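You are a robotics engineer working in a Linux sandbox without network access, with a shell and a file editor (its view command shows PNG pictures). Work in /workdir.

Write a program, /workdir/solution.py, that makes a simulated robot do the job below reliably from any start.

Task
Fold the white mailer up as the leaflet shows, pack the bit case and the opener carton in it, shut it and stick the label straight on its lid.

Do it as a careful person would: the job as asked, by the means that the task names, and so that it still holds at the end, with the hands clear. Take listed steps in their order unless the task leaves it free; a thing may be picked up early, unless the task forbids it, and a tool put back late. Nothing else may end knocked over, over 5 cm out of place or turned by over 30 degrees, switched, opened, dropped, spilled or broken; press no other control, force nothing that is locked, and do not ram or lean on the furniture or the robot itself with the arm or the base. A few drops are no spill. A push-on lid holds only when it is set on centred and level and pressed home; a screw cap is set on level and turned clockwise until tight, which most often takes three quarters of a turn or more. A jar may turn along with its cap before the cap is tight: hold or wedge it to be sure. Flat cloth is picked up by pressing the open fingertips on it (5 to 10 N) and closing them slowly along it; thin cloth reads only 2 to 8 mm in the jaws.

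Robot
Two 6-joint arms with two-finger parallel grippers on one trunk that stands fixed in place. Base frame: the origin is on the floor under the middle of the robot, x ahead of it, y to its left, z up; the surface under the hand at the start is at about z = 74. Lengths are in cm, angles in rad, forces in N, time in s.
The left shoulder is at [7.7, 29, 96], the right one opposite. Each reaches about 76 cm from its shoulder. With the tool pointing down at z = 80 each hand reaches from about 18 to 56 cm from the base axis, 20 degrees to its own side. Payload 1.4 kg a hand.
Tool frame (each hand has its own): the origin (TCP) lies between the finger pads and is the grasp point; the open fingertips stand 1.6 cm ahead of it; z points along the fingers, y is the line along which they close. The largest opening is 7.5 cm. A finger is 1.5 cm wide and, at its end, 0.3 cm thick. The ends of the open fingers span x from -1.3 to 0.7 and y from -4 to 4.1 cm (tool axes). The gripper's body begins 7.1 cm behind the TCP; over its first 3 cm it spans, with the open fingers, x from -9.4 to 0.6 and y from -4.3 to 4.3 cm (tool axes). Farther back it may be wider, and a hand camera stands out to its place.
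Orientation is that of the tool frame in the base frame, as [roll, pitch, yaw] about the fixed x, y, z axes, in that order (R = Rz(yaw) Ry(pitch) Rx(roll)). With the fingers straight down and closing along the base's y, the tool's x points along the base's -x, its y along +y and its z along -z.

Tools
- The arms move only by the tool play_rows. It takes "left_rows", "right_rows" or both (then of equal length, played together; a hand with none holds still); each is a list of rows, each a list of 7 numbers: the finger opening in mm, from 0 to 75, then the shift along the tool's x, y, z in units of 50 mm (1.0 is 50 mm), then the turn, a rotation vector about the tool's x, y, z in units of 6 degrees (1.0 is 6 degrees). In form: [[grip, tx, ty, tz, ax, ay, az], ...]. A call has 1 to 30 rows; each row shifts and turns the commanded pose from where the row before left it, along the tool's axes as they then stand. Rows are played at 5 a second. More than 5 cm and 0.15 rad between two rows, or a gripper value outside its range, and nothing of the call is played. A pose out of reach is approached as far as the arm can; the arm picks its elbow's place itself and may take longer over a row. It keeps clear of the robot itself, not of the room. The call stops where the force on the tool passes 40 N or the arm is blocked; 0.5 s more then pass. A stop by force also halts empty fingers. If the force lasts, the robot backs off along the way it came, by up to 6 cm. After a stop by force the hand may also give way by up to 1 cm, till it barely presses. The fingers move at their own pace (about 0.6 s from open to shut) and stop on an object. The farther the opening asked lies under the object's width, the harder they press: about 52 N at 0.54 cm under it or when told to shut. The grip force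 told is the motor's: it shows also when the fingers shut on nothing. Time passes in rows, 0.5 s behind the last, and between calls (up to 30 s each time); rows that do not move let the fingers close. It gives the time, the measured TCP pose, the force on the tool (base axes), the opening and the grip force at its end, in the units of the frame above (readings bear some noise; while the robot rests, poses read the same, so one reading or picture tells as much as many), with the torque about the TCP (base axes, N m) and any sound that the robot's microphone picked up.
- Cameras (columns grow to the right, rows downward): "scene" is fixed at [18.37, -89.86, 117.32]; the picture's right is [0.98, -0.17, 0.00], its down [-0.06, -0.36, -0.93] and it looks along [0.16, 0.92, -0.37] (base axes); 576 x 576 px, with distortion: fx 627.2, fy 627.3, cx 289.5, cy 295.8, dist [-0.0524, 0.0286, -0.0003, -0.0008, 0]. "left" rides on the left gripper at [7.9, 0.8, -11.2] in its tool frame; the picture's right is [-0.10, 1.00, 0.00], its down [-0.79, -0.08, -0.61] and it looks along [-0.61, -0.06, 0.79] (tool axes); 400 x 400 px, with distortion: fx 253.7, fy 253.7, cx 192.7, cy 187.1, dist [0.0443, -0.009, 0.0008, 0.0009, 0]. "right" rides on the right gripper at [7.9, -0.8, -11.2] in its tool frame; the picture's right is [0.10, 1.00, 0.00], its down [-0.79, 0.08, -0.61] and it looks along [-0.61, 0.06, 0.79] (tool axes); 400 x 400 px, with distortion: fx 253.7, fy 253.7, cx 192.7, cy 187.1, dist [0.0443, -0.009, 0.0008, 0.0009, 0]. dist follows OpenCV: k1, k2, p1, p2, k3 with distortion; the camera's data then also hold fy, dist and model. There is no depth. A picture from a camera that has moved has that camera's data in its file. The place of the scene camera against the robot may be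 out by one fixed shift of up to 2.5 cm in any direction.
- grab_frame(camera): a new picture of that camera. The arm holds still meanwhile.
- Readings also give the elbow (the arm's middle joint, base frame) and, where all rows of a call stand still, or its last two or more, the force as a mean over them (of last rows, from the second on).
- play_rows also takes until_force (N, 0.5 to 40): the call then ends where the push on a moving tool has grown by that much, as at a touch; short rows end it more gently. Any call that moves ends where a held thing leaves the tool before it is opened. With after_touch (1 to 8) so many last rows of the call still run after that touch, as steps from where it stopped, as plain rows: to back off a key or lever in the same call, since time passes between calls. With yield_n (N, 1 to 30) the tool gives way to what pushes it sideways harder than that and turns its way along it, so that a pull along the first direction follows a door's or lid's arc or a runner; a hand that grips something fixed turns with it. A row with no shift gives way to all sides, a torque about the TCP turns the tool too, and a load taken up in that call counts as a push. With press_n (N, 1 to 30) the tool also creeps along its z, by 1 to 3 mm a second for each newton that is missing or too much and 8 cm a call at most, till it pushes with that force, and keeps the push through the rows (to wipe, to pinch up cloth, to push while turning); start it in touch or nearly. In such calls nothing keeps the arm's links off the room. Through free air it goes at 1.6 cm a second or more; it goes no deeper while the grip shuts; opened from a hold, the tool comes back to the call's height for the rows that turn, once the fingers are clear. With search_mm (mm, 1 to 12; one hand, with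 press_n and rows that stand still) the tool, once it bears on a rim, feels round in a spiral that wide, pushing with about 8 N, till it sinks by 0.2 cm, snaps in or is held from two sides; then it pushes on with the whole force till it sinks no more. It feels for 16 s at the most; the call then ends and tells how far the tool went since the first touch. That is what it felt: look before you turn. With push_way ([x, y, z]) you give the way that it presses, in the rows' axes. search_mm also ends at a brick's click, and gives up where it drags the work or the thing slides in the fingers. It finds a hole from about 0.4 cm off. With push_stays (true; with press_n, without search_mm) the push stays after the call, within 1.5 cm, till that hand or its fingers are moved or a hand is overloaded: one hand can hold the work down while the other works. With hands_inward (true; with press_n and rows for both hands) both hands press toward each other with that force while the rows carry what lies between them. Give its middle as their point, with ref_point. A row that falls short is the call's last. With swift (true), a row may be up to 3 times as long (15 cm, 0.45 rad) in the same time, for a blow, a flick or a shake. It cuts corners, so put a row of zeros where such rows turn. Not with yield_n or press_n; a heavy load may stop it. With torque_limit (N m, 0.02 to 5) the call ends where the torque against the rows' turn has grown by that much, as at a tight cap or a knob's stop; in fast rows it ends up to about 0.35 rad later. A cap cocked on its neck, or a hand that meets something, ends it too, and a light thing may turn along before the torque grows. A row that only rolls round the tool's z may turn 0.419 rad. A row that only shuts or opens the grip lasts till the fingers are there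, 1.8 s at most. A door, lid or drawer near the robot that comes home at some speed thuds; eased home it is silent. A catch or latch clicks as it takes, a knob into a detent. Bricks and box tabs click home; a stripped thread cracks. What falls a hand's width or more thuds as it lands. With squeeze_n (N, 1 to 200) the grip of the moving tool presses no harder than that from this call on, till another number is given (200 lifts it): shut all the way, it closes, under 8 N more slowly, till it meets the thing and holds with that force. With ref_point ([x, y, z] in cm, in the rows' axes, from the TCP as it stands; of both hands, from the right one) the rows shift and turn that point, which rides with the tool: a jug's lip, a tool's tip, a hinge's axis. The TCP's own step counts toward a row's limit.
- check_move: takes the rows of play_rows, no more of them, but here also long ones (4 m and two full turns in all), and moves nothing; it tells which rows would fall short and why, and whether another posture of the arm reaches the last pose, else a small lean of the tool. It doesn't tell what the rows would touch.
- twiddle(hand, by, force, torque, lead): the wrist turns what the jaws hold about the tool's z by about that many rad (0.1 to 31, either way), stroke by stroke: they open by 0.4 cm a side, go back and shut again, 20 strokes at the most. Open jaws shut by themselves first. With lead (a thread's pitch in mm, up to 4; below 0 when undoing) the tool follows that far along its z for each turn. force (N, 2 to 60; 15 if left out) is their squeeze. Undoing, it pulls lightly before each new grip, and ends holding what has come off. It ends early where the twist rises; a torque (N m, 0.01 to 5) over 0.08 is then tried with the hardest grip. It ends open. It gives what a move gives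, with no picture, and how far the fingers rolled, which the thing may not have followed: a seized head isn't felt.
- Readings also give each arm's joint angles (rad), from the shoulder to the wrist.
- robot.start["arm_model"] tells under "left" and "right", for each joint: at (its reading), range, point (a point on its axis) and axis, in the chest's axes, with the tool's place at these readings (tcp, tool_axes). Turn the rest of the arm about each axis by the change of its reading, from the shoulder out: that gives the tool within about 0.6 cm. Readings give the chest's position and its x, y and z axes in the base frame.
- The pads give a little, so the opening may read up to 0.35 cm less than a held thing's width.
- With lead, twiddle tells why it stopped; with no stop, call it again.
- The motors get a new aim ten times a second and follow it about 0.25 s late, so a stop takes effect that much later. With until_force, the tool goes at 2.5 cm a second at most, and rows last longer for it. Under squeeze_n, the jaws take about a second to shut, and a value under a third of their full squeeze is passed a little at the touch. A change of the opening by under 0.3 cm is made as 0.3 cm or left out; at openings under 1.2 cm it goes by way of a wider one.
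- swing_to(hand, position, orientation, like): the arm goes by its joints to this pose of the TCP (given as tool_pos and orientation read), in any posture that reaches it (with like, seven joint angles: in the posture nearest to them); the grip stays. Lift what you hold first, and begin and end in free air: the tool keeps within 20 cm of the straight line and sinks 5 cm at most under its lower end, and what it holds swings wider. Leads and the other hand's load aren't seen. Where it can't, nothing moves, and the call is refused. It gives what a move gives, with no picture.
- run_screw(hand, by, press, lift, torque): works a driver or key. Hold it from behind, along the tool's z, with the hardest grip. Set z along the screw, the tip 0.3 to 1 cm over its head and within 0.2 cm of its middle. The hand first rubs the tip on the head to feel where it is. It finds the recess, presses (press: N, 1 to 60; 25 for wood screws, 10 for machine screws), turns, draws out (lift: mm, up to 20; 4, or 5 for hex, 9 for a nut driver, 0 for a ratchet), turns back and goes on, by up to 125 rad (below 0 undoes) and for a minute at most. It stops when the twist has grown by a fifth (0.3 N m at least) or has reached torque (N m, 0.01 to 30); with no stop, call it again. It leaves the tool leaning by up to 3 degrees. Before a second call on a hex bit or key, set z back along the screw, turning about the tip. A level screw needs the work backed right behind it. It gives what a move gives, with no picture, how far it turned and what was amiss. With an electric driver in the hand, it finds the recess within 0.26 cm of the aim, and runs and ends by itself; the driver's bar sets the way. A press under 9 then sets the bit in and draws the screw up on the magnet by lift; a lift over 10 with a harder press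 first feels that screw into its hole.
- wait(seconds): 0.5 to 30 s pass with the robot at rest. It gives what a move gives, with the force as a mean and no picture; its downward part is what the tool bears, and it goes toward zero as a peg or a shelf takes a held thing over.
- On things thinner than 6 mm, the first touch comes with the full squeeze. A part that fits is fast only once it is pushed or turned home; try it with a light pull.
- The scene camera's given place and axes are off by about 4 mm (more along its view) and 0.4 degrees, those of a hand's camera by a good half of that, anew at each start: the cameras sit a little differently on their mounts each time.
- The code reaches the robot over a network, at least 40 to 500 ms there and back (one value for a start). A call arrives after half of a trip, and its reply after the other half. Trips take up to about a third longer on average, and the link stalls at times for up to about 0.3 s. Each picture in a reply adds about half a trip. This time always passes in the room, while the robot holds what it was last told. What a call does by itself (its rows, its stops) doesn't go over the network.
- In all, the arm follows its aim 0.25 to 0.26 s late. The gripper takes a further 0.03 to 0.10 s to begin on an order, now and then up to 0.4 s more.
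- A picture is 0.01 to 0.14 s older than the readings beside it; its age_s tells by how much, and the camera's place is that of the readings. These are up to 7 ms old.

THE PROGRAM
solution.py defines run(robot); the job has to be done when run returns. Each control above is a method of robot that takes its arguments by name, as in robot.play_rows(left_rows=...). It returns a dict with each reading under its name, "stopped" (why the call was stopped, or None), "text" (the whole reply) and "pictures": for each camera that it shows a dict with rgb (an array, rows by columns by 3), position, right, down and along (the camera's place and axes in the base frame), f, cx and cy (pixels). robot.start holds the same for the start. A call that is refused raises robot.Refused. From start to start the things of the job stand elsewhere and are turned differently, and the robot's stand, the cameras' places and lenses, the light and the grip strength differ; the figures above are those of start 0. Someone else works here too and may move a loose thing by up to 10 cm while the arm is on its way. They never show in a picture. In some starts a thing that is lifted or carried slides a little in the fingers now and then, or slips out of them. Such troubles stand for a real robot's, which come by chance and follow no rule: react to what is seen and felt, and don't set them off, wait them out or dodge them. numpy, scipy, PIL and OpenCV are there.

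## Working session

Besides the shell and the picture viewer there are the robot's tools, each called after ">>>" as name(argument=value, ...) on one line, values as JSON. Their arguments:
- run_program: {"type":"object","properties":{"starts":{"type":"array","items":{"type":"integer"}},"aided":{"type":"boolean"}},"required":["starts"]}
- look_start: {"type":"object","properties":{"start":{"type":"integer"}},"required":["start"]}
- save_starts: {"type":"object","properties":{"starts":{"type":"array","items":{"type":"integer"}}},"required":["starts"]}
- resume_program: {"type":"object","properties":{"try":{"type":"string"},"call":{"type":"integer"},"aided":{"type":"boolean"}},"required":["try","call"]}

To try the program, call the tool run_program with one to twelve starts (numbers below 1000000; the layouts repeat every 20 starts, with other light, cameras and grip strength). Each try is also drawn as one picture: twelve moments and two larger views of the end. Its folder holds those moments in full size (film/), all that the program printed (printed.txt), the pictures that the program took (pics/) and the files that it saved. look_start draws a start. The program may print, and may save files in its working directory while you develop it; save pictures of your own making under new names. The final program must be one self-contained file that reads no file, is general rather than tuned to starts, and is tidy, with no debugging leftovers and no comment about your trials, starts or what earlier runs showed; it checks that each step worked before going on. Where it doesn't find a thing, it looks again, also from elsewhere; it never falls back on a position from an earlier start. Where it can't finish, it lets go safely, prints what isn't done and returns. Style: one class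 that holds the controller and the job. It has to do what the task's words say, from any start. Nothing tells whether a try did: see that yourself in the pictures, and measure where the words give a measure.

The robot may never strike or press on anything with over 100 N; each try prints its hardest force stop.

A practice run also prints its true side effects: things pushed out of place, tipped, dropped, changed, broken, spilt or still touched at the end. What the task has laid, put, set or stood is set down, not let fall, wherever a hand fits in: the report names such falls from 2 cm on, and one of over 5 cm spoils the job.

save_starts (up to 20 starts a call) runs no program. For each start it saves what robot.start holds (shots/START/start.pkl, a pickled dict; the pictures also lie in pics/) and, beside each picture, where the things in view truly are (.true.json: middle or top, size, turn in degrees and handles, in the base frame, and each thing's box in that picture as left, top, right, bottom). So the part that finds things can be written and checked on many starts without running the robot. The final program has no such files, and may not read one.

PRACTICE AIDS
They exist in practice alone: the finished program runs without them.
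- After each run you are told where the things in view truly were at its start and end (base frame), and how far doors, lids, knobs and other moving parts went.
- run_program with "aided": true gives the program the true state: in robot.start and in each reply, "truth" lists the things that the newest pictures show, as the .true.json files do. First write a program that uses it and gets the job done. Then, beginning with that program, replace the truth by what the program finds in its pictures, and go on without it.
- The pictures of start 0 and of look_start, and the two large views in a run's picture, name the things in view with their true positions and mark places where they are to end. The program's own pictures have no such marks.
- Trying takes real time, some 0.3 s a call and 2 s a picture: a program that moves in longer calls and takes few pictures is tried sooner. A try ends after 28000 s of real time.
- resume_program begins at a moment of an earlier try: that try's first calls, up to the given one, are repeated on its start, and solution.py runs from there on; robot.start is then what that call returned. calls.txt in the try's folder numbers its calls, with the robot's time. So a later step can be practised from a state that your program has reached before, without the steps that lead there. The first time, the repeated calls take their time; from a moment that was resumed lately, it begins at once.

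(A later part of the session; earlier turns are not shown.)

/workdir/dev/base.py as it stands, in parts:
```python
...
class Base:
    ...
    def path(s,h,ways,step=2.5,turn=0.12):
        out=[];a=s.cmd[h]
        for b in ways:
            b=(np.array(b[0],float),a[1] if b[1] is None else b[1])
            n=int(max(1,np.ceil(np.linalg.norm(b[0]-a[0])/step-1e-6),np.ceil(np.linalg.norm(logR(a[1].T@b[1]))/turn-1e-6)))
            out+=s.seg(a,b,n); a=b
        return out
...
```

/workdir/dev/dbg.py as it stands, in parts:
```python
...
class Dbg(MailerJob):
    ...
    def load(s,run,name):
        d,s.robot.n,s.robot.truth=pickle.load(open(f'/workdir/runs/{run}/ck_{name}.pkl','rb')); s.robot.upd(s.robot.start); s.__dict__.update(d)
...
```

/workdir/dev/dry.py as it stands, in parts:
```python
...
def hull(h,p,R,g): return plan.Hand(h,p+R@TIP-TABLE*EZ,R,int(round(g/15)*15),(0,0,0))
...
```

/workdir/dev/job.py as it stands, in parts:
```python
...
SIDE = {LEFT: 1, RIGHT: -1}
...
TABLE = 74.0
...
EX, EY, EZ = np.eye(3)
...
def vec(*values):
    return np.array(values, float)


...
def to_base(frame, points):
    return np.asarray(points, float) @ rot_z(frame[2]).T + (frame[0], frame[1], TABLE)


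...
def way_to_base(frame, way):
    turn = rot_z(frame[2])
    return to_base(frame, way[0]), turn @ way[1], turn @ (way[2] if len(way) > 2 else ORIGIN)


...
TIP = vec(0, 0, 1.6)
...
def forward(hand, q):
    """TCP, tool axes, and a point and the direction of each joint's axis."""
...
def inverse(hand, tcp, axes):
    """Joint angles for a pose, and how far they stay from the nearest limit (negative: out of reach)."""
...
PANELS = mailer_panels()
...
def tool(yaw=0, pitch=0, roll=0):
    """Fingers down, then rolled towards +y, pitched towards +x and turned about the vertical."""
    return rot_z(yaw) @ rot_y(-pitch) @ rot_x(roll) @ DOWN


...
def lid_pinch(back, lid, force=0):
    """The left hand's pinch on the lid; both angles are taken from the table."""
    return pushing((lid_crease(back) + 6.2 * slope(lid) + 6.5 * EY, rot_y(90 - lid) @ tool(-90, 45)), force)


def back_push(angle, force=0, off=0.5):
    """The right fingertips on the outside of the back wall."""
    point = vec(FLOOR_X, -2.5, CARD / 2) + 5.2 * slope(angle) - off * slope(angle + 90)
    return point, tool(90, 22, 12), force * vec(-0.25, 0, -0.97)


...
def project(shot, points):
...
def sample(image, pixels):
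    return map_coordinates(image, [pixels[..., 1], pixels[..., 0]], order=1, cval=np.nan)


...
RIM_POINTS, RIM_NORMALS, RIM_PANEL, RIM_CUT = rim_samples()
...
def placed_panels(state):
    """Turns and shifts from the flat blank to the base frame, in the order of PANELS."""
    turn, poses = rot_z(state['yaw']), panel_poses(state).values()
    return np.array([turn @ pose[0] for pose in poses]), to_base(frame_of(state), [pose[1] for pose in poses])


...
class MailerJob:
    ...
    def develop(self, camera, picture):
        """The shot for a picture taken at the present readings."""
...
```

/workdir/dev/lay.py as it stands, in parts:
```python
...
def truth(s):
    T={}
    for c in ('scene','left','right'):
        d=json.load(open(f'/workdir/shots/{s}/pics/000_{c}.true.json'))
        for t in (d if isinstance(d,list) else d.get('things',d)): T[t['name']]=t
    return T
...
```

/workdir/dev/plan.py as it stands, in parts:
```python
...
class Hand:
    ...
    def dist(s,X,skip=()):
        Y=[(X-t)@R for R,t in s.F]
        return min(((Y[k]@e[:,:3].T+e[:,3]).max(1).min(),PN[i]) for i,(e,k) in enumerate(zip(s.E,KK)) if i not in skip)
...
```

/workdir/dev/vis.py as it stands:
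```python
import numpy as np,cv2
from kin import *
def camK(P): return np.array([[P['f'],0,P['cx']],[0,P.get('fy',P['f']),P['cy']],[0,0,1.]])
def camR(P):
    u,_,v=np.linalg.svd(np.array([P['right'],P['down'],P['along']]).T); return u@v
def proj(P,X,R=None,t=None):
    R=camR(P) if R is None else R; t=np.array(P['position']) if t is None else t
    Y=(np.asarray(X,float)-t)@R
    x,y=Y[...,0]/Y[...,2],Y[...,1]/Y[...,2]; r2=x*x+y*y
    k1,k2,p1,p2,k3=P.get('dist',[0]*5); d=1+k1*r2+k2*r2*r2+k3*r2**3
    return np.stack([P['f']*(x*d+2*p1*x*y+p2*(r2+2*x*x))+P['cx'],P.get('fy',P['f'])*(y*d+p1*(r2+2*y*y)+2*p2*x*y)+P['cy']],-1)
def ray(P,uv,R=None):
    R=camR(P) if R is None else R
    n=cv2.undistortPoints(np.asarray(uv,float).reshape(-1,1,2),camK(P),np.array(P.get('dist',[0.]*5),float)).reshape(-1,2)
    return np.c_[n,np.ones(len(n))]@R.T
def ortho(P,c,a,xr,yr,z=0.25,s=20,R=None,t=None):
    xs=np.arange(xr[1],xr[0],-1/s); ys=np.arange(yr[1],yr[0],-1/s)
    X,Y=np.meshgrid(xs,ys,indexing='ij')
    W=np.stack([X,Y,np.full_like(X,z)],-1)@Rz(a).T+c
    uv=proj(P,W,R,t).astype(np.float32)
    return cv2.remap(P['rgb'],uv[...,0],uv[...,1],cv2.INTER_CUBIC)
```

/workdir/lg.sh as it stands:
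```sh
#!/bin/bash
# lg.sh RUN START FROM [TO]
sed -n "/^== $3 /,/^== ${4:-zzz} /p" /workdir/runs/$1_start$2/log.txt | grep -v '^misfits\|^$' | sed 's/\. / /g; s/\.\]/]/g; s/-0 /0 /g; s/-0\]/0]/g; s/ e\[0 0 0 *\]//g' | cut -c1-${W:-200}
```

```bash
cd /workdir && cat > tmp/body.py <<'E'
import sys,glob,re,pickle; sys.path.insert(0,'/workdir/dev')
from job import *
np.set_printoptions(suppress=True,precision=1,linewidth=200)
for d in sorted(glob.glob('runs/10[0-4]_*')+glob.glob('runs/09[6-9]_*')):
    try: tr={t['n']:t for t in pickle.load(open(d+'/trace.pkl','rb'))}
    except Exception as e: continue
    for l in open(d+'/log.txt'):
        if "robot's body" in l or 'forearm' in l:
            n=int(l.split()[0]); h='right' if ('right hand out' in l or 'right forearm' in l) else 'left'
            if n not in tr: continue
            r=tr[n]['reading']; q=np.array(r[h+'_joint angles']); q=inverse(h,vec(*r[h+'_tool_pos']),Rotation.from_euler('xyz',r[h+'_orientation']).as_matrix())[0]
            tcp,ax,P,D=forward(h,q); m=(1,SIDE[h],1)
            print(d[5:],n,l.split()[2],h[0],np.degrees(q).round(),'elb',P[2]*m,'j4',P[3]*m,'wr',P[4]*m,'cam',(tcp+ax@(7.9,0,-11.2))*m,'mot',(tcp+ax@(-4.4,0,-16))*m)
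E
python3 tmp/body.py | cut -c1-220
```

```text
097_start1 8 survey:910 r [ 12. -19. 137.  54.  66.  -9.] elb [ -0.4  31.4 121. ] j4 [ 23.5  26.1 114.7] wr [ 24.5  25.9 107.4] cam [ 13.4  27.9 100. ] mot [ 24.5  25.6 106.8]
099_start1 8 survey:929 r [ 23. -33. 145.  38.  80.  -9.] elb [ -5.3  34.8 118.2] j4 [ 17.7  25.1 114.6] wr [ 21.1  23.6 108.2] cam [14.5 27.4 97.2] mot [ 21.4  23.4 107.7]
099_start12 101 raise_lid:1086 r [ 34.  28. 137. -14.  63. -39.] elb [ 17.8  22.1 119.4] j4 [27.9 15.4 97.3] wr [30.9 13.4 90.8] cam [29.7 19.4 78.9] mot [31.  13.  90.4]
099_start8 79 survey:929 l [ 37. -49. 147.  41.  92. -15.] elb [ -8.2  40.8 113.4] j4 [ 11.8  25.6 115.6] wr [ 15.6  22.7 110. ] cam [13.1 28.8 98.2] mot [ 16.   22.5 109.5]
102_start1 8 survey:936 r [ 22. -33. 145.  38.  79.  -9.] elb [ -5.4  34.6 118.2] j4 [ 17.7  25.3 114.6] wr [ 21.2  23.9 108.2] cam [14.5 27.5 97.1] mot [ 21.5  23.6 107.6]
102_start1 47 look_flat:905 r [ 30. -43. 145.  56.  84. -22.] elb [ -8.   37.9 115.2] j4 [ 13.9  25.5 116. ] wr [ 16.4  24.1 109.2] cam [11.1 31.7 99.4] mot [ 16.6  23.9 108.6]
102_start1 93 survey:936 r [ 35. -57. 148.  46.  91. -20.] elb [-10.5  41.6 110.4] j4 [  9.7  27.4 116. ] wr [ 13.8  24.5 110.6] cam [12.5 30.7 98.8] mot [ 14.2  24.3 110.1]
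102_start1 96 survey:936 l [ 30. -56. 149.  46.  89. -22.] elb [-11.2  40.1 110.8] j4 [ 10.2  27.5 115.5] wr [ 14.4  25.1 109.8] cam [12.3 31.5 98.2] mot [ 14.7  24.9 109.4]
102_start1 99 survey:936 l [ 30. -56. 149.  46.  89. -22.] elb [-11.2  40.  110.8] j4 [ 10.2  27.5 115.5] wr [ 14.4  25.1 109.9] cam [12.3 31.6 98.2] mot [ 14.8  24.9 109.4]
102_start1 102 survey:936 l [ 30. -56. 149.  46.  89. -22.] elb [-11.2  40.  110.8] j4 [ 10.2  27.5 115.5] wr [ 14.4  25.1 109.8] cam [12.3 31.6 98.2] mot [ 14.8  24.9 109.4]
102_start1 105 survey:936 l [ 30. -56. 149.  46.  89. -22.] elb [-11.2  40.  110.8] j4 [ 10.2  27.5 115.5] wr [ 14.4  25.1 109.8] cam [12.3 31.6 98.2] mot [ 14.7  24.9 109.4]
102_start1 120 raise_lid:1099 r [ 47.  19. 161. -41.  77. -13.] elb [ 13.2  22.3 121. ] j4 [17.4 17.8 96.5] wr [20.7 14.1 91. ] cam [18.4 18.8 78.6] mot [20.9 13.7 90.6]
102_start8 85 survey:936 r [ 27. -59. 149.  47.  84. -24.] elb [-12.3  39.5 109.6] j4 [  9.4  28.3 115.8] wr [ 13.9  25.9 110.5] cam [12.3 31.7 98.4] mot [ 14.2  25.6 110. ]
103_start1 8 survey:939 r [ 23. -33. 145.  37.  80.  -9.] elb [ -5.4  34.9 118.1] j4 [ 17.6  25.1 114.6] wr [ 21.1  23.6 108.3] cam [14.5 27.4 97.1] mot [ 21.3  23.4 107.7]
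103_start1 47 look_flat:908 r [ 30. -43. 145.  55.  85. -22.] elb [ -7.9  38.  115.3] j4 [ 14.   25.4 116. ] wr [ 16.4  24.  109.1] cam [11.2 31.7 99.4] mot [ 16.6  23.8 108.5]
103_start1 101 survey:939 r [ 33. -57. 149.  44.  90. -21.] elb [-10.9  41.  110.3] j4 [  9.8  27.6 115.6] wr [ 14.1  24.8 110.3] cam [12.7 30.9 98.4] mot [ 14.4  24.5 109.8]
103_start1 138 raise_lid:1106 r [ 40.  21. 153. -30.  67. -27.] elb [ 14.9  22.6 120.6] j4 [21.5 17.1 96.9] wr [24.9 14.4 90.9] cam [23.2 19.6 78.6] mot [25.  13.9 90.4]
103_start1 168 fold_front_wall:1155 r [ 59.  10. 158. -37. 100. -54.] elb [  9.5  24.2 122. ] j4 [15.  15.1 99.1] wr [17.8 10.3 94.2] cam [25.9 17.7 86.4] mot [18.1 10.  93.7]
103_start8 79 survey:939 l [ 30. -51. 148.  42.  87. -19.] elb [-10.   39.4 112.6] j4 [ 11.6  26.7 115.5] wr [ 15.8  24.3 109.8] cam [13.2 30.2 98.1] mot [ 16.1  24.  109.4]
103_start8 141 fold_front_wall:1155 r [ 59.   9. 156. -31.  97. -52.] elb [  9.1  24.9 122.1] j4 [ 15.5  14.4 100.1] wr [18.3  9.8 95. ] cam [26.  17.  86.6] mot [18.6  9.5 94.6]
104_start1 11 prepare:1657 r [ 22. -33. 145.  38.  79.  -9.] elb [ -5.3  34.7 118.2] j4 [ 17.8  25.2 114.6] wr [ 21.2  23.8 108.3] cam [14.5 27.5 97.2] mot [ 21.5  23.5 107.7]
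104_start1 55 look_flat:1018 r [ 31. -44. 144.  58.  85. -21.] elb [ -8.2  38.4 114.9] j4 [ 13.4  25.6 116.9] wr [ 15.9  24.1 110. ] cam [ 10.7  31.8 100.3] mot [ 16.1  24.  109.5]
104_start1 101 square_blank:1661 r [ 33. -57. 149.  44.  90. -21.] elb [-10.9  40.9 110.4] j4 [  9.8  27.5 115.6] wr [ 14.1  24.7 110.3] cam [12.8 30.9 98.4] mot [ 14.5  24.5 109.9]
104_start5 11 prepare:1657 r [ 17. -38. 147.  37.  78. -15.] elb [ -7.7  34.3 116.8] j4 [ 16.3  26.8 114.4] wr [ 20.2  25.6 108.2] cam [14.5 29.4 96.7] mot [ 20.5  25.4 107.7]
104_start5 72 square_blank:1661 l [ 33. -58. 148.  44.  88. -21.] elb [-11.   41.3 109.9] j4 [  9.4  27.8 115.9] wr [ 13.8  24.8 110.8] cam [12.8 30.5 98.6] mot [ 14.2  24.6 110.3]
104_start8 90 square_blank:1661 l [ 28. -53. 149.  44.  86. -21.] elb [-10.7  39.  112. ] j4 [ 11.3  27.2 115.4] wr [ 15.5  24.9 109.8] cam [13.  30.8 98. ] mot [ 15.9  24.7 109.3]
104_start8 125 raise_lid:1223 r [ 38.  21. 152. -29.  65. -27.] elb [ 15.   23.1 120.7] j4 [22.  17.7 97.1] wr [25.4 15.  91.1] cam [23.5 20.  78.7] mot [25.5 14.6 90.6]
104_start8 126 raise_lid:1223 r [ 38.  21. 153. -29.  65. -27.] elb [ 15.   23.1 120.7] j4 [22.  17.7 97.1] wr [25.4 15.  91.1] cam [23.5 20.  78.7] mot [25.5 14.6 90.6]
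```

```bash
cd /workdir && sed -n 1,60p dev/plan.py | cut -c1-260; ./lg.sh 104 8 back front | sed -n 12,24p; grep -i "lean" runs/104_start8/*.txt | cut -c1-300 | head -5
```

```text
from bm import *
from base import ori
import itertools,functools
np.set_printoptions(suppress=True,precision=1,linewidth=200)
def surf(a,d=1.2):
    Hh=ConvexHull(a); out=[]
    for t in Hh.simplices:
        A,B,C=a[t]; n=int(max(np.linalg.norm(B-A),np.linalg.norm(C-A),np.linalg.norm(C-B))/d)+1
        out+=[A+(B-A)*i/n+(C-A)*j/n for i in range(n+1) for j in range(n+1-i)]
    out=np.array(out); _,k=np.unique(np.round(out/d*1.3),axis=0,return_index=True)
    return np.vstack([a,out[k]])
def eqs(a): return np.unique(ConvexHull(a).equations.round(4),axis=0)
@functools.lru_cache(None)
def local(h,g):
    R=DOWN; p=np.array([30,20.*SG[h],85]); P=hand(h,p,R,g/10); q=aik(h,p,R)[0]; Fr=fr(h,q,p,R)
    L=[(a-Fr[k][1])@Fr[k][0] for a,k in zip(P,KK)]
    return [eqs(a) for a in L],[surf(a) for a in L]
KK=[0]*10+[1,1,1,2]
def fr(h,q,p,R):
    _,_,P,A=afk(h,q,True); s=SG[h]
    d=P[3]-P[2]; d/=np.linalg.norm(d)
    return [(R,p),(np.c_[A[4]*s,A[3],np.cross(A[4]*s,A[3])],P[4]),(np.c_[d,A[3],np.cross(d,A[3])],P[2])]
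class Hand:
    def __init__(s,h,tip,o,g,box):
        Q=Rz(box[2]); s.c=np.array([box[0],box[1],74.]); s.Q=Q; R=Q@o; p=s.c+Q@np.array(tip,float)-R@[0,0,1.6]
        s.q,s.m=aik(h,p,R); s.E,s.S=local(h,g); s.F=[(Q.T@a,Q.T@(b-s.c)) for a,b in fr(h,s.q,p,R)]
        s.P=[a@s.F[k][0].T+s.F[k][1] for a,k in zip(s.S,KK)]
    def dist(s,X,skip=()):
        Y=[(X-t)@R for R,t in s.F]
        return min(((Y[k]@e[:,:3].T+e[:,3]).max(1).min(),PN[i]) for i,(e,k) in enumerate(zip(s.E,KK)) if i not in skip)
    def world(s,feeder=None):
        B=np.vstack([s.P[i] for i in range(6,14)]); W=np.vstack(s.P[:13])@s.Q.T+s.c
        out=[(np.maximum(16-0+0*W[:,0],0).max()*0+np.maximum(W[:,0]-16,W[:,2]-86.5).min()+0.8,'plate'),(B[:,2].min(),'table')]
        A=np.vstack(s.P)
        if feeder is not None: out.append((np.maximum(np.maximum(A[:,1]-feeder[1],feeder[0]-A[:,0]),A[:,2]-7.5).min(),'feeder'))
        return min(out)
def cloud(A,skip=()):
    F=frames(A); return np.vstack([DENSE[n][::2]@F[n][0].T+F[n][1] for n in PAN if n not in skip])
BOXES=[(35,-9,0),(35,4,0)]
def rate(h,cases,o,g=0,boxes=BOXES,feeder=None,cap=9):
    """cases: (tip,A,touched panels,other hand (h,tip,o,g) or None)"""
    out=[]
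    for box in boxes:
        for tip,A,touch,oth in cases:
            a=Hand(h,tip,o,g,box); out.append((a.m*10,'reach'))
            if a.m<0: return out[-1]
            out.append(a.world(feeder))
            if out[-1][0]<cap-9: return out[-1]
            key=(tuple(A.items()),touch)
            if key not in CL: CL[key]=(cloud(A,touch),cloud(A,[n for n in PAN if n not in touch]) if touch else None)
            X,T=CL[key]; d=a.dist(X[X[:,2]>0.3]) if (X[:,2]>0.3).any() else (9,''); out.append((d[0]-0.13,'box-'+d[1]))
            if T is not None: d=a.dist(T,(0,1,3,4)); out.append((d[0]+0.5,'own-'+d[1]))
            if oth:
                k=(oth[0],tuple(oth[1]),oth[2].tobytes(),oth[3],box)
                if k not in CL: CL[k]=np.vstack(Hand(*oth,box).P)
                d=a.dist(CL[k]); out.append((d[0]-1,'hand-'+d[1]))
    return min(out)
CL={}
def search(h,cases,Y=range(-150,151,30),P=range(-30,46,15),Rr=range(-60,61,15),n=6,**kw):
    res=[]
117 [209] lift_wing:1208 R[13.6 2.1 5.4] e[0.1 0.1 -0.2] F[4 2 -2] o0.0 
118 [213] raise_lid:1216 L[16 13.8 5 ] e[0 0.1 0.1] F[0 2 2] o7.48 
119 [216] raise_lid:1219 R[-3.1 -5.4 2.4] e[-0.1 0.1 0.2] F[0 0 3] o4.97 
120 [217] raise_lid:1219 R[-2.9 -5.3 0.6] e[0.1 0.2 0.3] F[-1 -2 9] o4.97 | box[0.1 0.3 0.5]
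121 [219] raise_lid:1219 R[-2.9 -5.7 0.3] e[0.1 -0.2 -0.2] F[-1 1 15] o4.97 
122 [221] raise_lid:1219 R[-3 -5.7 0.3] e[0 -0.2 -0.3] F[1 -1 17] o4.97 
123 [224] raise_lid:1220 L[17.4 9 3.8] e[-0.1 0.1 0 ] F[-3 1 2] o7.48 
124 [230] raise_lid:1221 L[1.3 6.5 12.3] e[0.9 0 0.1] F[5 0 0] o7.51 | back 97 lid 6 Lwing 19 box[ 0.9 -0.4 -5.4]
125 [232] raise_lid:1223 L[2.3 6.6 12.3] e[0.7 0.1 0 ] F[-2 0 1] o5.02 | lid 4 box[ 0.8 -0.2 -4 ] the right forearm leant on something, up to 5 N
126 [234] raise_lid:1223 L[3.4 6.6 12.5] e[0.6 0.1 0.1] F[-3 1 1] o2.51  the right forearm leant on something, up to 5 N
127 [235] raise_lid:1223 L[4.8 6.6 12.7] e[0.7 0.1 0.2] F[-3 2 4] o0.24 | back 95 Lwing 6 box[ 0.6  0  -2.4]
128 [236] raise_lid:1225 L[4.6 6.7 12.6] e[0.9 0.2 0.1] F[2 4 9] o0.24 | lid 6
129 [239] raise_lid:1226 R[-4.8 -11.5 8.2] e[0.2 0 0.1] F[2 2 -2] o4.97 
runs/104_start8/log.txt:125 [232] raise_lid:1223 L[2.3 6.6 12.3] e[0.7 0.1 0. ] F[-2 0 1] o5.02 | lid 4 box[ 0.8 -0.2 -4. ] the right forearm leant on something, up to 5 N
runs/104_start8/log.txt:126 [234] raise_lid:1223 L[3.4 6.6 12.5] e[0.6 0.1 0.1] F[-3 1 1] o2.51  the right forearm leant on something, up to 5 N
```

```bash
cd /workdir && cat > tmp/c1.py <<'E'
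import sys; sys.path.insert(0,'/workdir/dev'); sys.argv=sys.argv[:1]
from dry import *
def cloud(folds,box):
    st=dict(dict.fromkeys(PANELS,0.),**folds,x=box[0],y=box[1],yaw=box[2]); T,S=placed_panels(st); X=np.einsum('nij,nj->ni',T[RIM_PANEL],RIM_POINTS)+S[RIM_PANEL]-TABLE*EZ
    return X,np.array(list(PANELS))[RIM_PANEL]
def H(h,way,box,g):
    p,R,_=way_to_base(box,way); return hull(h,p-R@TIP,R,g),np.degrees(inverse(h,p-R@TIP,R)[1]),forward(h,inverse(h,p-R@TIP,R)[0])[2]
if __name__=='__main__':
  for hold in [(vec(-3,-5.5,.4),tool(78,41)),(vec(-3,-5.5,.4),tool(90,41)),(vec(-2,-5.5,.4),tool(90,35)),(vec(-2,-6.5,.4),tool(90,30)),(vec(-2,-6.5,.4),tool(80,30)),(vec(-2,-6.5,.4),tool(90,25)),(vec(-2,-7,.4),tool(100,35))]:
    out=[]
    for bx in (30,34,38):
        box=vec(bx,0,0); a,m,P=H('right',hold,box,50); X,N=cloud({'back':97,'lid':6,'left wing':15},box+(0.9,-.4,-5)); d=a.dist(X[X[:,2]>1])
        out.append(f'slack {m:.0f} d {d[0]:.1f} {d[1]} j4 {P[3]}')
    print(hold[0],*out)
E
python3 tmp/c1.py; grep -n "def hand" -A22 dev/hm.py | cut -c1-220; python3 - <<'E'
import pickle,numpy as np
np.set_printoptions(suppress=True,precision=1)
for r in ('099_start12','103_start1','104_start1','104_start8','104_start5','104_start2'):
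    for t in pickle.load(open(f'/workdir/runs/{r}/trace.pkl','rb')):
        if t['where'] and t['where'].startswith('raise_lid') and 2<t['open']['left']<3: print(r,t['n'],t['box'],t['reading']['right_elbow'],t['reading']['right_joint angles'],t['reading']['left_elbow'])
E
```

```text
[-3.  -5.5  0.4] slack 24 d 0.3 j5 j4 [ 22.  -16.6  97.2] slack 32 d 0.3 j5 j4 [ 26.  -16.2  97.3] slack 41 d 0.2 j5 j4 [ 30.  -15.9  97.4]
[-3.  -5.5  0.4] slack 29 d -0.6 j5 j4 [ 24.3 -16.2  97.6] slack 38 d -0.3 j5 j4 [ 28.4 -15.8  97.8] slack 48 d 0.0 j5 j4 [ 32.5 -15.5  97.9]
[-2.  -5.5  0.4] slack 35 d -1.9 j5 j4 [ 25.7 -14.2  98.6] slack 44 d -1.5 j5 j4 [ 29.8 -13.9  98.7] slack 54 d -1.2 j5 j4 [ 33.9 -13.6  98.8]
[-2.  -6.5  0.4] slack 37 d -2.1 j5 j4 [ 26.  -13.4  99.3] slack 46 d -2.0 j5 j4 [ 30.1 -13.1  99.4] slack 55 d -1.7 j5 j4 [ 34.2 -12.9  99.5]
[-2.  -6.5  0.4] slack 34 d -2.0 j5 j4 [ 24.8 -13.7  99.1] slack 43 d -2.2 j5 j4 [ 28.8 -13.4  99.2] slack 52 d -2.1 j5 j4 [ 32.8 -13.1  99.3]
[-2.  -6.5  0.4] slack 41 d -1.5 j5 j4 [ 26.4 -11.7  99.8] slack 49 d -1.5 j5 j4 [ 30.4 -11.4  99.9] slack 59 d -1.4 j5 j4 [ 34.5 -11.2 100. ]
[-2.  -7.   0.4] slack 38 d 0.1 j5 j4 [ 27.5 -15.   99. ] slack 47 d 0.4 body j4 [ 31.7 -14.7  99. ] slack 49 d 0.4 body j4 [ 35.8 -14.4  99.1]
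8:def hand(h,p,R,g=7.5):
9-    """convex parts in the base frame; p is the TCP"""
10-    s=SG[h]; parts=[]
11-    for k in (1,-1):
12-        y=g/2
13-        parts.append([(x,k*(y+t),z) for x,z,T in [(0.6,1.6,.3),(-0.6,1.6,.3),(0.6,-0.7,.5),(-2.4,-0.7,.5)] for t in (0,T)])
14-        parts.append([(x,k*(y+t),z) for x,z,T in [(0.6,-0.7,.5),(-2.4,-0.7,.5),(0.6,-5.5,2),(-4.6,-3.3,.6),(-4.6,-5.5,2)] for t in (0,T)])
15-        parts.append([(x,k*(y+t),z) for x,z,T in [(-4.6,-3.3,.6),(-9.4,-5.5,.6),(0.6,-5.5,2),(0.6,-7.1,2),(-9.4,-7.1,2)] for t in (0,T)])
16-    parts.append(boxp((-9.0,0.4),(-4.3,4.3),(-7.1,-9.3)))
17-    parts.append(cyl((-4.4,0,0),2.9,2,-9.3,-18.6))
18-    parts.append(boxp((-1.5,7.0),(s*0.8-.4,s*0.8+.4),(-11.0,-12.2)))
19-    parts.append(boxp((6.9,9.5),(s*0.8-1.1,s*0.8+1.1),(-10.4,-13.0)))
20-    out=[np.array(a,float)@R.T+p for a in parts]
21-    q,_=aik(h,p,R); _,_,P,A=afk(h,q,True)
22-    R4=np.c_[A[4]*s,A[3],np.cross(A[4]*s,A[3])]; W=P[4]
23-    out.append(cyl((0,0,0),2.9,0,3.3,8.3)@R4.T+W)
24-    out.append(boxp((-3.5,5),(-2.5,2.5),(1,6))@R4.T+W)
25-    out.append(cyl((0,0,7.4),3.2,1,-3.5,3.5)@R4.T+W)
26-    d=P[3]-P[2]; d/=np.linalg.norm(d); F=np.c_[d,A[3],np.cross(d,A[3])]
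27-    out.append(boxp((0,25),(-3,3),(-2.5,3.5))@F.T+P[2])
28-    return out
29-def wire(im,P,parts,col,k=1):
30-    for a in parts:
099_start12 102 [34.5  0.4  4.4] [17.79, -22.11, 119.39] [0.59, 0.48, 0.0, 2.398, -0.243, 1.094, -0.672] [9.3, 28.31, 122.31]
103_start1 138 [30.8  0.  -2.6] [14.9, -22.59, 120.59] [0.693, 0.374, 0.0, 2.663, -0.529, 1.176, -0.464] [11.9, 27.12, 122.0]
104_start1 137 [30.8  0.1 -3. ] [14.81, -22.6, 120.69] [0.698, 0.367, 0.0, 2.665, -0.524, 1.19, -0.454] [11.79, 27.21, 122.0]
104_start8 126 [31.  -0.4 -3.5] [14.99, -23.11, 120.71] [0.656, 0.363, 0.0, 2.663, -0.511, 1.131, -0.473] [12.11, 27.11, 121.98]
104_start5 107 [30.6 -0.3 -1.6] [15.3, -22.91, 120.5] [0.651, 0.379, 0.0, 2.627, -0.445, 1.122, -0.517] [9.39, 28.2, 122.28]
104_start2 114 [31.4 -0.7 -0.5] [15.9, -22.49, 120.32] [0.646, 0.405, 0.0, 2.587, -0.401, 1.169, -0.609] [11.2, 27.31, 122.1]
```

```bash
cd /workdir && cat > tmp/c2.py <<'E'
import sys; sys.path.insert(0,'/workdir/tmp')
from c1 import *
res=[]
for x,y,yaw,pitch in itertools.product((-3,-3.5),(-5.5,-7,-8),(78,86,94),(41,45)):
    hold=vec(x,y,.4),tool(yaw,pitch); box=vec(30,0,0); a,m,P=H('right',hold,box,50); X,N=cloud({'back':97,'lid':6,'left wing':15},box+(0.9,-.4,-4)); d=a.dist(X[X[:,2]>1])
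    res.append((round(d[0],1),d[1],x,y,yaw,pitch,round(m),P[3].round(1).tolist(),round(np.vstack(a.P[6:])[:,2].min(),1)))
for r in sorted(res)[::-1][:12]: print(r)
print('back push')
for ax in ((90,22,12),(80,30,10),(70,30,8),(75,28,12),(70,25,12)):
    o=[]
    for ang,lid,off in ((136,137,4),(136,137,.5),(149,137,.5),(157,135,.5),(157,107,.5)):
        box=FIRST_PLACE+(0.5,1,3); a,m,P=H('right',(back_push(ang,off=off)[0],tool(*ax)),box,0); b,_,_=H('left',lid_pinch(ang,lid),box,0)
        X,N=cloud({'back':ang,'lid':lid-ang,'left wing':6},box); k=(X[:,2]>1)&(N!='back'); d=a.dist(X[k])
        o.append(f'{m:.0f}/{d[0]:.1f}/{b.dist(np.vstack(a.P))[0]:.1f}')
    print(ax,*o, round(H('right',(vec(3,-14,14),tool(*ax)),box,0)[1]))
E
python3 tmp/c2.py
```

```text
(np.float64(2.1), 'fin', -3.5, -8, 78, 45, 17, [20.9, -20.0, 96.4], np.float64(2.2))
(np.float64(2.1), 'body', -3.5, -7, 78, 45, 18, [20.9, -19.2, 96.3], np.float64(2.2))
(np.float64(2.0), 'body', -3.5, -8, 86, 45, 21, [22.6, -19.7, 96.8], np.float64(2.2))
(np.float64(1.8), 'j5', -3.5, -7, 86, 45, 22, [22.6, -18.9, 96.7], np.float64(2.2))
(np.float64(1.8), 'j5', -3.5, -8, 94, 41, 27, [24.7, -18.1, 97.9], np.float64(3.2))
(np.float64(1.8), 'j5', -3.5, -8, 78, 41, 20, [21.5, -18.8, 97.3], np.float64(3.2))
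(np.float64(1.8), 'body', -3.5, -8, 94, 45, 26, [24.6, -19.2, 97.2], np.float64(2.2))
(np.float64(1.7), 'j5', -3.5, -7, 94, 45, 26, [24.5, -18.4, 97.1], np.float64(2.2))
(np.float64(1.7), 'body', -3, -7, 78, 45, 19, [21.4, -19.1, 96.4], np.float64(2.2))
(np.float64(1.6), 'body', -3, -8, 78, 45, 18, [21.4, -19.9, 96.4], np.float64(2.2))
(np.float64(1.5), 'j5', -3.5, -8, 86, 41, 23, [23.0, -18.6, 97.6], np.float64(3.2))
(np.float64(1.5), 'body', -3, -7, 86, 45, 23, [23.1, -18.8, 96.7], np.float64(2.2))
back push
(90, 22, 12) -15/3.0/7.9 20/0.9/6.2 24/0.9/6.4 26/0.9/6.3 26/0.9/4.0 0
(80, 30, 10) 30/2.8/8.2 41/0.7/6.6 44/0.7/6.8 46/0.8/6.8 46/0.5/5.2 17
(70, 30, 8) 43/2.7/8.2 54/0.5/6.7 57/0.6/6.9 58/0.6/6.9 58/-0.1/5.1 29
(75, 28, 12) 28/2.7/8.4 40/0.7/6.8 43/0.7/7.0 45/0.7/7.0 45/0.7/5.1 16
(70, 25, 12) 28/2.6/8.4 40/0.6/6.9 44/0.6/6.9 45/0.6/6.8 45/0.5/4.3 18
```

```bash
cd /workdir && ./lg.sh 104 1 clear square | cut -c1-170 | head -20; cat > tmp/p1.py <<'E'
import pickle,numpy as np
np.set_printoptions(suppress=True,precision=2)
for t in pickle.load(open('/workdir/runs/104_start1/trace.pkl','rb')):
    if 29<=t['n']<=47: print(t['n'],t['where'],t['tips']['left'][0],t['tips']['left'][1][:,1],t['tips']['left'][1][:,2],{k:(v['centre'],v['yaw']) for k,v in t['things'].items() if k=='bit case'})
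E
python3 tmp/p1.py; grep anchor runs/104_start1/log.txt
```

```text
== clear call 19
20 [21] clear_table:1142 L[-9.8 37.3 20.5] e[0.2 0.1 0.1] F[4 1 2] o7.5 | box[0 0 0]
22 [23] clear_table:1142 L[-6.3 36.2 11.7] e[0 -0.1 0.1] F[-2 0 0] o7.5 
found bit case [ 33.2  33.9 -41.6] error [-0.47, -0.42] -0.1 pictures 2
24 [26] clear_table:1142 L[-10 37.3 20.3] e[0 0.1 -0.1] F[3 2 2] o7.5 
26 [29] clear_table:1142 L[3.3 34.5 12.1] e[-0.1 0 0.1] F[-3 -1 0] o7.5 
found opener carton [43.6 26.7 86.2] error [-0.29, -0.37] 0.7 pictures 2
28 [30] pick:1109 L[-6.8 36.2 11.4] e[0.3 -0.1 -0.2] F[4 2 -1] o7.5 
found bit case [ 33.3  34  -40.9] error [-0.44, -0.35] 0.6 pictures 1
30 [33] pick:1111 L[-10.1 37.3 6.1] e[-0.1 0.1 0.1] F[2 0 0] o7.5 
32 [35] pick:1114 L[-10.2 37.2 1.9] F[2 -1 5] o7.49  !! stopped in row 6 (left hand): the force on the tool passed its limit at 44 N (the readings are from after the stop
!!!! FAIL make room a move was stopped (stopped in row 6 (left hand): the force on the tool passed its limit at 44 N (the readings are from after the stop); the commanded
34 [36] back_out:954 L[-10.1 37.2 2 ] e[0 0 0.1] F[3 1 2] o7.49 
35 [38] back_out:959 L[-11.9 37.6 15 ] e[-0.1 -0.1 0 ] F[1 -1 -3] o7.5 
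36 [39] back_out:954 R[21.1 -6.2 13.3] e[0.1 0.1 0.1] F[0 0 -2] o7.5 
37 [40] back_out:959 R[20.1 -7 20.2] e[0.1 0.1 0.1] F[0 1 -1] o7.5 
38 [42] clear_table:1142 L[-7 36.3 11.5] e[0.1 -0.1 -0.1] F[-4 0 0] o7.5 
40 [44] clear_table:1142 L[-6.9 42 11.7] e[0 0.1 0.1] F[-4 -2 0] o7.5 
found bit case [ 35.8  38.7 -40.6] error [-0.55, -0.35] 0.9 pictures 2
42 [45] clear_table:1142 L[3.2 34.5 12.1] e[-0.1 -0.1 0.1] F[-4 -1 -1] o7.5 
30 pick:1111 [33.21 34.15  6.11] [0.65 0.76 0.  ] [ 0.19 -0.16 -0.97] {'bit case': ([33.3, 34.1, 74.9], 139.0)}
32 pick:1114 [33.18 34.13  1.94] [0.65 0.76 0.01] [ 0.19 -0.16 -0.97] {'bit case': ([35.9, 38.9, 74.9], 139.0)}
34 back_out:954 [33.2  34.11  2.  ] [0.65 0.76 0.01] [ 0.19 -0.16 -0.97] {'bit case': ([35.9, 38.9, 74.9], 139.0)}
35 back_out:959 [31.72 35.21 14.96] [0.65 0.76 0.  ] [ 0.19 -0.15 -0.97] {'bit case': ([35.9, 38.9, 74.9], 139.0)}
36 back_out:954 [31.73 35.21 14.96] [0.65 0.76 0.  ] [ 0.19 -0.15 -0.97] {'bit case': ([35.9, 38.9, 74.9], 139.0)}
37 back_out:959 [31.74 35.21 14.97] [0.65 0.76 0.  ] [ 0.19 -0.15 -0.97] {'bit case': ([35.9, 38.9, 74.9], 139.0)}
38 clear_table:1142 [35.63 31.92 11.49] [ 0.65  0.76 -0.01] [-0.19  0.16 -0.97] {'bit case': ([35.9, 38.9, 74.9], 139.0)}
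40 clear_table:1142 [38.22 36.99 11.72] [ 0.64  0.77 -0.  ] [-0.2   0.16 -0.97] {'bit case': ([35.9, 38.9, 74.9], 139.0)}
42 clear_table:1142 [43.97 25.81 12.07] [ 0.87  0.5  -0.  ] [-0.05  0.08 -1.  ] {'bit case': ([35.9, 38.9, 74.9], 139.0)}
44 pick:1109 [44.12 25.8  11.99] [ 0.87  0.5  -0.  ] [-0.05  0.08 -1.  ] {'bit case': ([35.9, 38.9, 74.9], 139.0)}
46 pick:1111 [43.61 26.74  5.88] [ 1.   -0.06 -0.01] [-0.02 -0.25 -0.97] {'bit case': ([35.9, 38.9, 74.9], 139.0)}
anchor (array([ 26. ,  -4.1, -25.4]), array([ 26. ,  -3.8, -25.9]))
anchor (array([30.8,  0. , -2.9]), array([30.8,  0.1, -3.1]))
```

```bash
cd /workdir && ls runs/104_start8/find_* && cat > tmp/lb.py <<'E'
import sys,pickle,glob; sys.path.insert(0,'/workdir/dev')
from job import *
d=pickle.load(open(sorted(glob.glob('/workdir/runs/104_start8/find_4*.pkl'))[0],'rb'))
ims=[s['rgb'] for s in d['shots']]; print(len(ims),d['things']['label'])
cv2.imwrite('/workdir/tmp/lb.png',np.hstack(ims[:3])[...,::-1])
E
python3 tmp/lb.py; ls runs/*/find_*.pkl | wc -l; ls -d runs/* | sed 's/.*\///' | tail -30 | tr '\n' ' '
```

```text
runs/104_start8/find_025.pkl
runs/104_start8/find_029.pkl
runs/104_start8/find_031.pkl
runs/104_start8/find_042.pkl
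runs/104_start8/find_324.pkl
runs/104_start8/find_346.pkl
runs/104_start8/find_352.pkl
runs/104_start8/find_370.pkl
runs/104_start8/find_448.pkl
runs/104_start8/find_471.pkl
runs/104_start8/find_492.pkl
runs/104_start8/find_515.pkl
9 {'name': 'label', 'centre': [36.6, -44.3, 81.5], 'size': [5.8, 8.0, 0.0], 'yaw': -97.0, 'tilt': 0, 'foot_top_z': [81.4, 81.6]}
86
093_start11 094_start11 095_start11 096_start11 097_start1 097_start12 097_start19 098_start12 098_start15 098_start31 098_start4 098_start6 099_start1 099_start12 099_start19 099_start8 100_start8 101_start8 102_start1 102_start19 102_start8 103_start1 103_start19 103_start2 103_start8 104_start1 104_start2 104_start5 104_start8 105_start5 
```

View /workdir/tmp/lb.png

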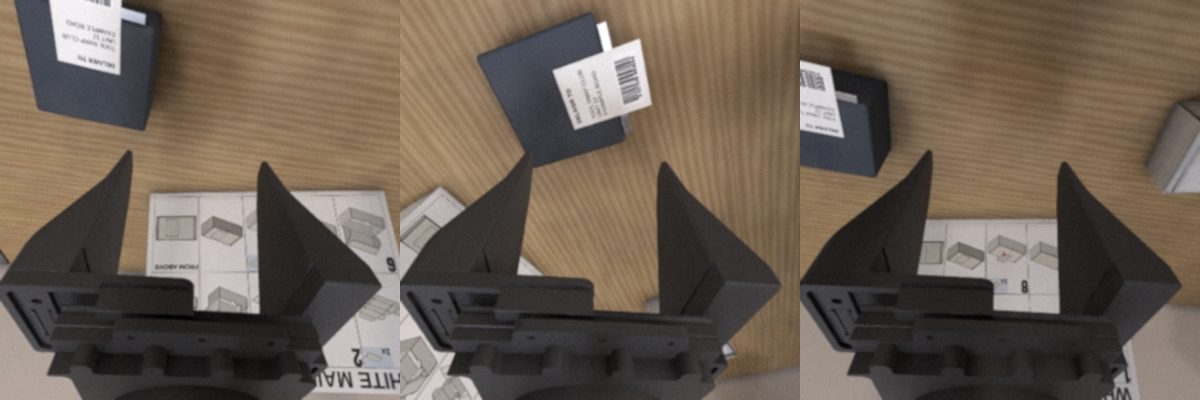

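```bash
cd /workdir && cat > tmp/lb2.py <<'E'
import sys,pickle,glob; sys.path.insert(0,'/workdir/dev')
from job import *
from lay import truth
np.set_printoptions(suppress=True,precision=2,linewidth=200)
class Rb: pass
import os
print(sorted(map(int,os.listdir('/workdir/shots'))))
for n in sorted(map(int,os.listdir('/workdir/shots'))):
    st=pickle.load(open(f'/workdir/shots/{n}/start.pkl','rb')); Rb.start=st; j=MailerJob(Rb); l=truth(n)['label']; lab=vec(*l['centre'][:2],l['yaw']+90); o=[]
    for c in ('scene','right'):
        s=j.develop(c,st['pictures'][c]); P=to_base(lab,[(x,y,7.5) for x in (6,7.5,9) for y in (-4,0,4)]); px=project(s,P)
        h,li=sample(s['hue'],px),sample(s['light'],px); ok=np.isfinite(h)
        if ok.sum()>3 and c=='scene': o.append(f'{c} feeder h{np.median(h[ok]):.2f} l{np.median(li[ok]):.2f} g{np.median(sample(s["green"],px)[ok]):.2f}')
        if c=='right': o.append(f'finger h{np.median(s["hue"][230:300,40:100]):.2f} l{np.median(s["light"][230:300,40:100]):.2f} body h{np.median(s["hue"][330:380,100:300]):.2f} l{np.median(s["light"][330:380,100:300]):.2f}')
        if c=='scene':
            px=project(s,to_base(lab,[(x,y,7.5) for x in (-1,0,1,2) for y in (-2,0,2)])); o.append(f'label h{np.nanmedian(sample(s["hue"],px)):.2f} l{np.nanmedian(sample(s["light"],px)):.2f}')
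    print(n,*o)
E
python3 tmp/lb2.py 2>/dev/null | cut -c1-150 | head -42
```

```text
[0, 1, 2, 3, 4, 5, 6, 7, 8, 9, 10, 11, 12, 13, 14, 15, 16, 17, 18, 19]
0 scene feeder h0.63 l-0.45 g0.24 label h0.46 l0.58 finger h0.51 l-0.85 body h0.50 l-1.09
1 scene feeder h0.65 l-0.46 g0.25 label h0.46 l0.52 finger h0.43 l-1.54 body h0.46 l-1.54
2 scene feeder h0.58 l-0.37 g0.23 label h0.40 l0.47 finger h0.37 l-1.14 body h0.38 l-1.34
3 scene feeder h0.64 l-0.48 g0.24 label h0.42 l0.59 finger h0.42 l-1.42 body h0.46 l-1.46
4 scene feeder h0.65 l-0.49 g0.25 label h0.49 l0.63 finger h0.40 l-0.99 body h0.41 l-1.33
5 scene feeder h0.66 l-0.50 g0.25 label h0.47 l0.69 finger h0.39 l-1.26 body h0.42 l-1.45
6 scene feeder h0.63 l-0.47 g0.22 label h0.39 l0.58 finger h0.39 l-1.27 body h0.38 l-1.44
7 scene feeder h0.64 l-0.49 g0.24 label h0.48 l0.46 finger h0.37 l-1.33 body h0.41 l-1.25
8 scene feeder h0.64 l-0.49 g0.24 label h0.42 l0.64 finger h0.39 l-0.75 body h0.41 l-0.93
9 scene feeder h0.66 l-0.51 g0.25 label h0.48 l0.67 finger h0.38 l-1.08 body h0.41 l-1.17
10 scene feeder h0.59 l-0.42 g0.24 label h0.41 l0.59 finger h0.42 l-1.05 body h0.44 l-1.16
11 scene feeder h0.61 l-0.49 g0.23 label h0.46 l0.08 finger h0.31 l-1.13 body h0.38 l-1.03
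12 scene feeder h0.60 l-0.48 g0.23 label h0.43 l0.04 finger h0.36 l-1.46 body h0.34 l-1.83
13 scene feeder h0.64 l-0.54 g0.24 label h0.49 l0.64 finger h0.36 l-1.06 body h0.41 l-0.99
14 scene feeder h0.55 l-0.51 g0.20 label h0.48 l0.47 finger h0.32 l-1.38 body h0.36 l-1.39
15 scene feeder h0.65 l-0.49 g0.24 label h0.49 l0.67 finger h0.43 l-0.84 body h0.45 l-0.99
16 scene feeder h0.65 l-0.47 g0.24 label h0.50 l0.66 finger h0.37 l-1.21 body h0.40 l-1.46
17 scene feeder h0.51 l-0.45 g0.20 label h0.47 l0.54 finger h0.35 l-1.15 body h0.37 l-1.33
18 scene feeder h0.65 l-0.45 g0.25 label h0.46 l0.60 finger h0.41 l-1.15 body h0.44 l-1.28
19 scene feeder h0.59 l-0.38 g0.25 label h0.45 l0.47 finger h0.39 l-1.34 body h0.42 l-1.45
```

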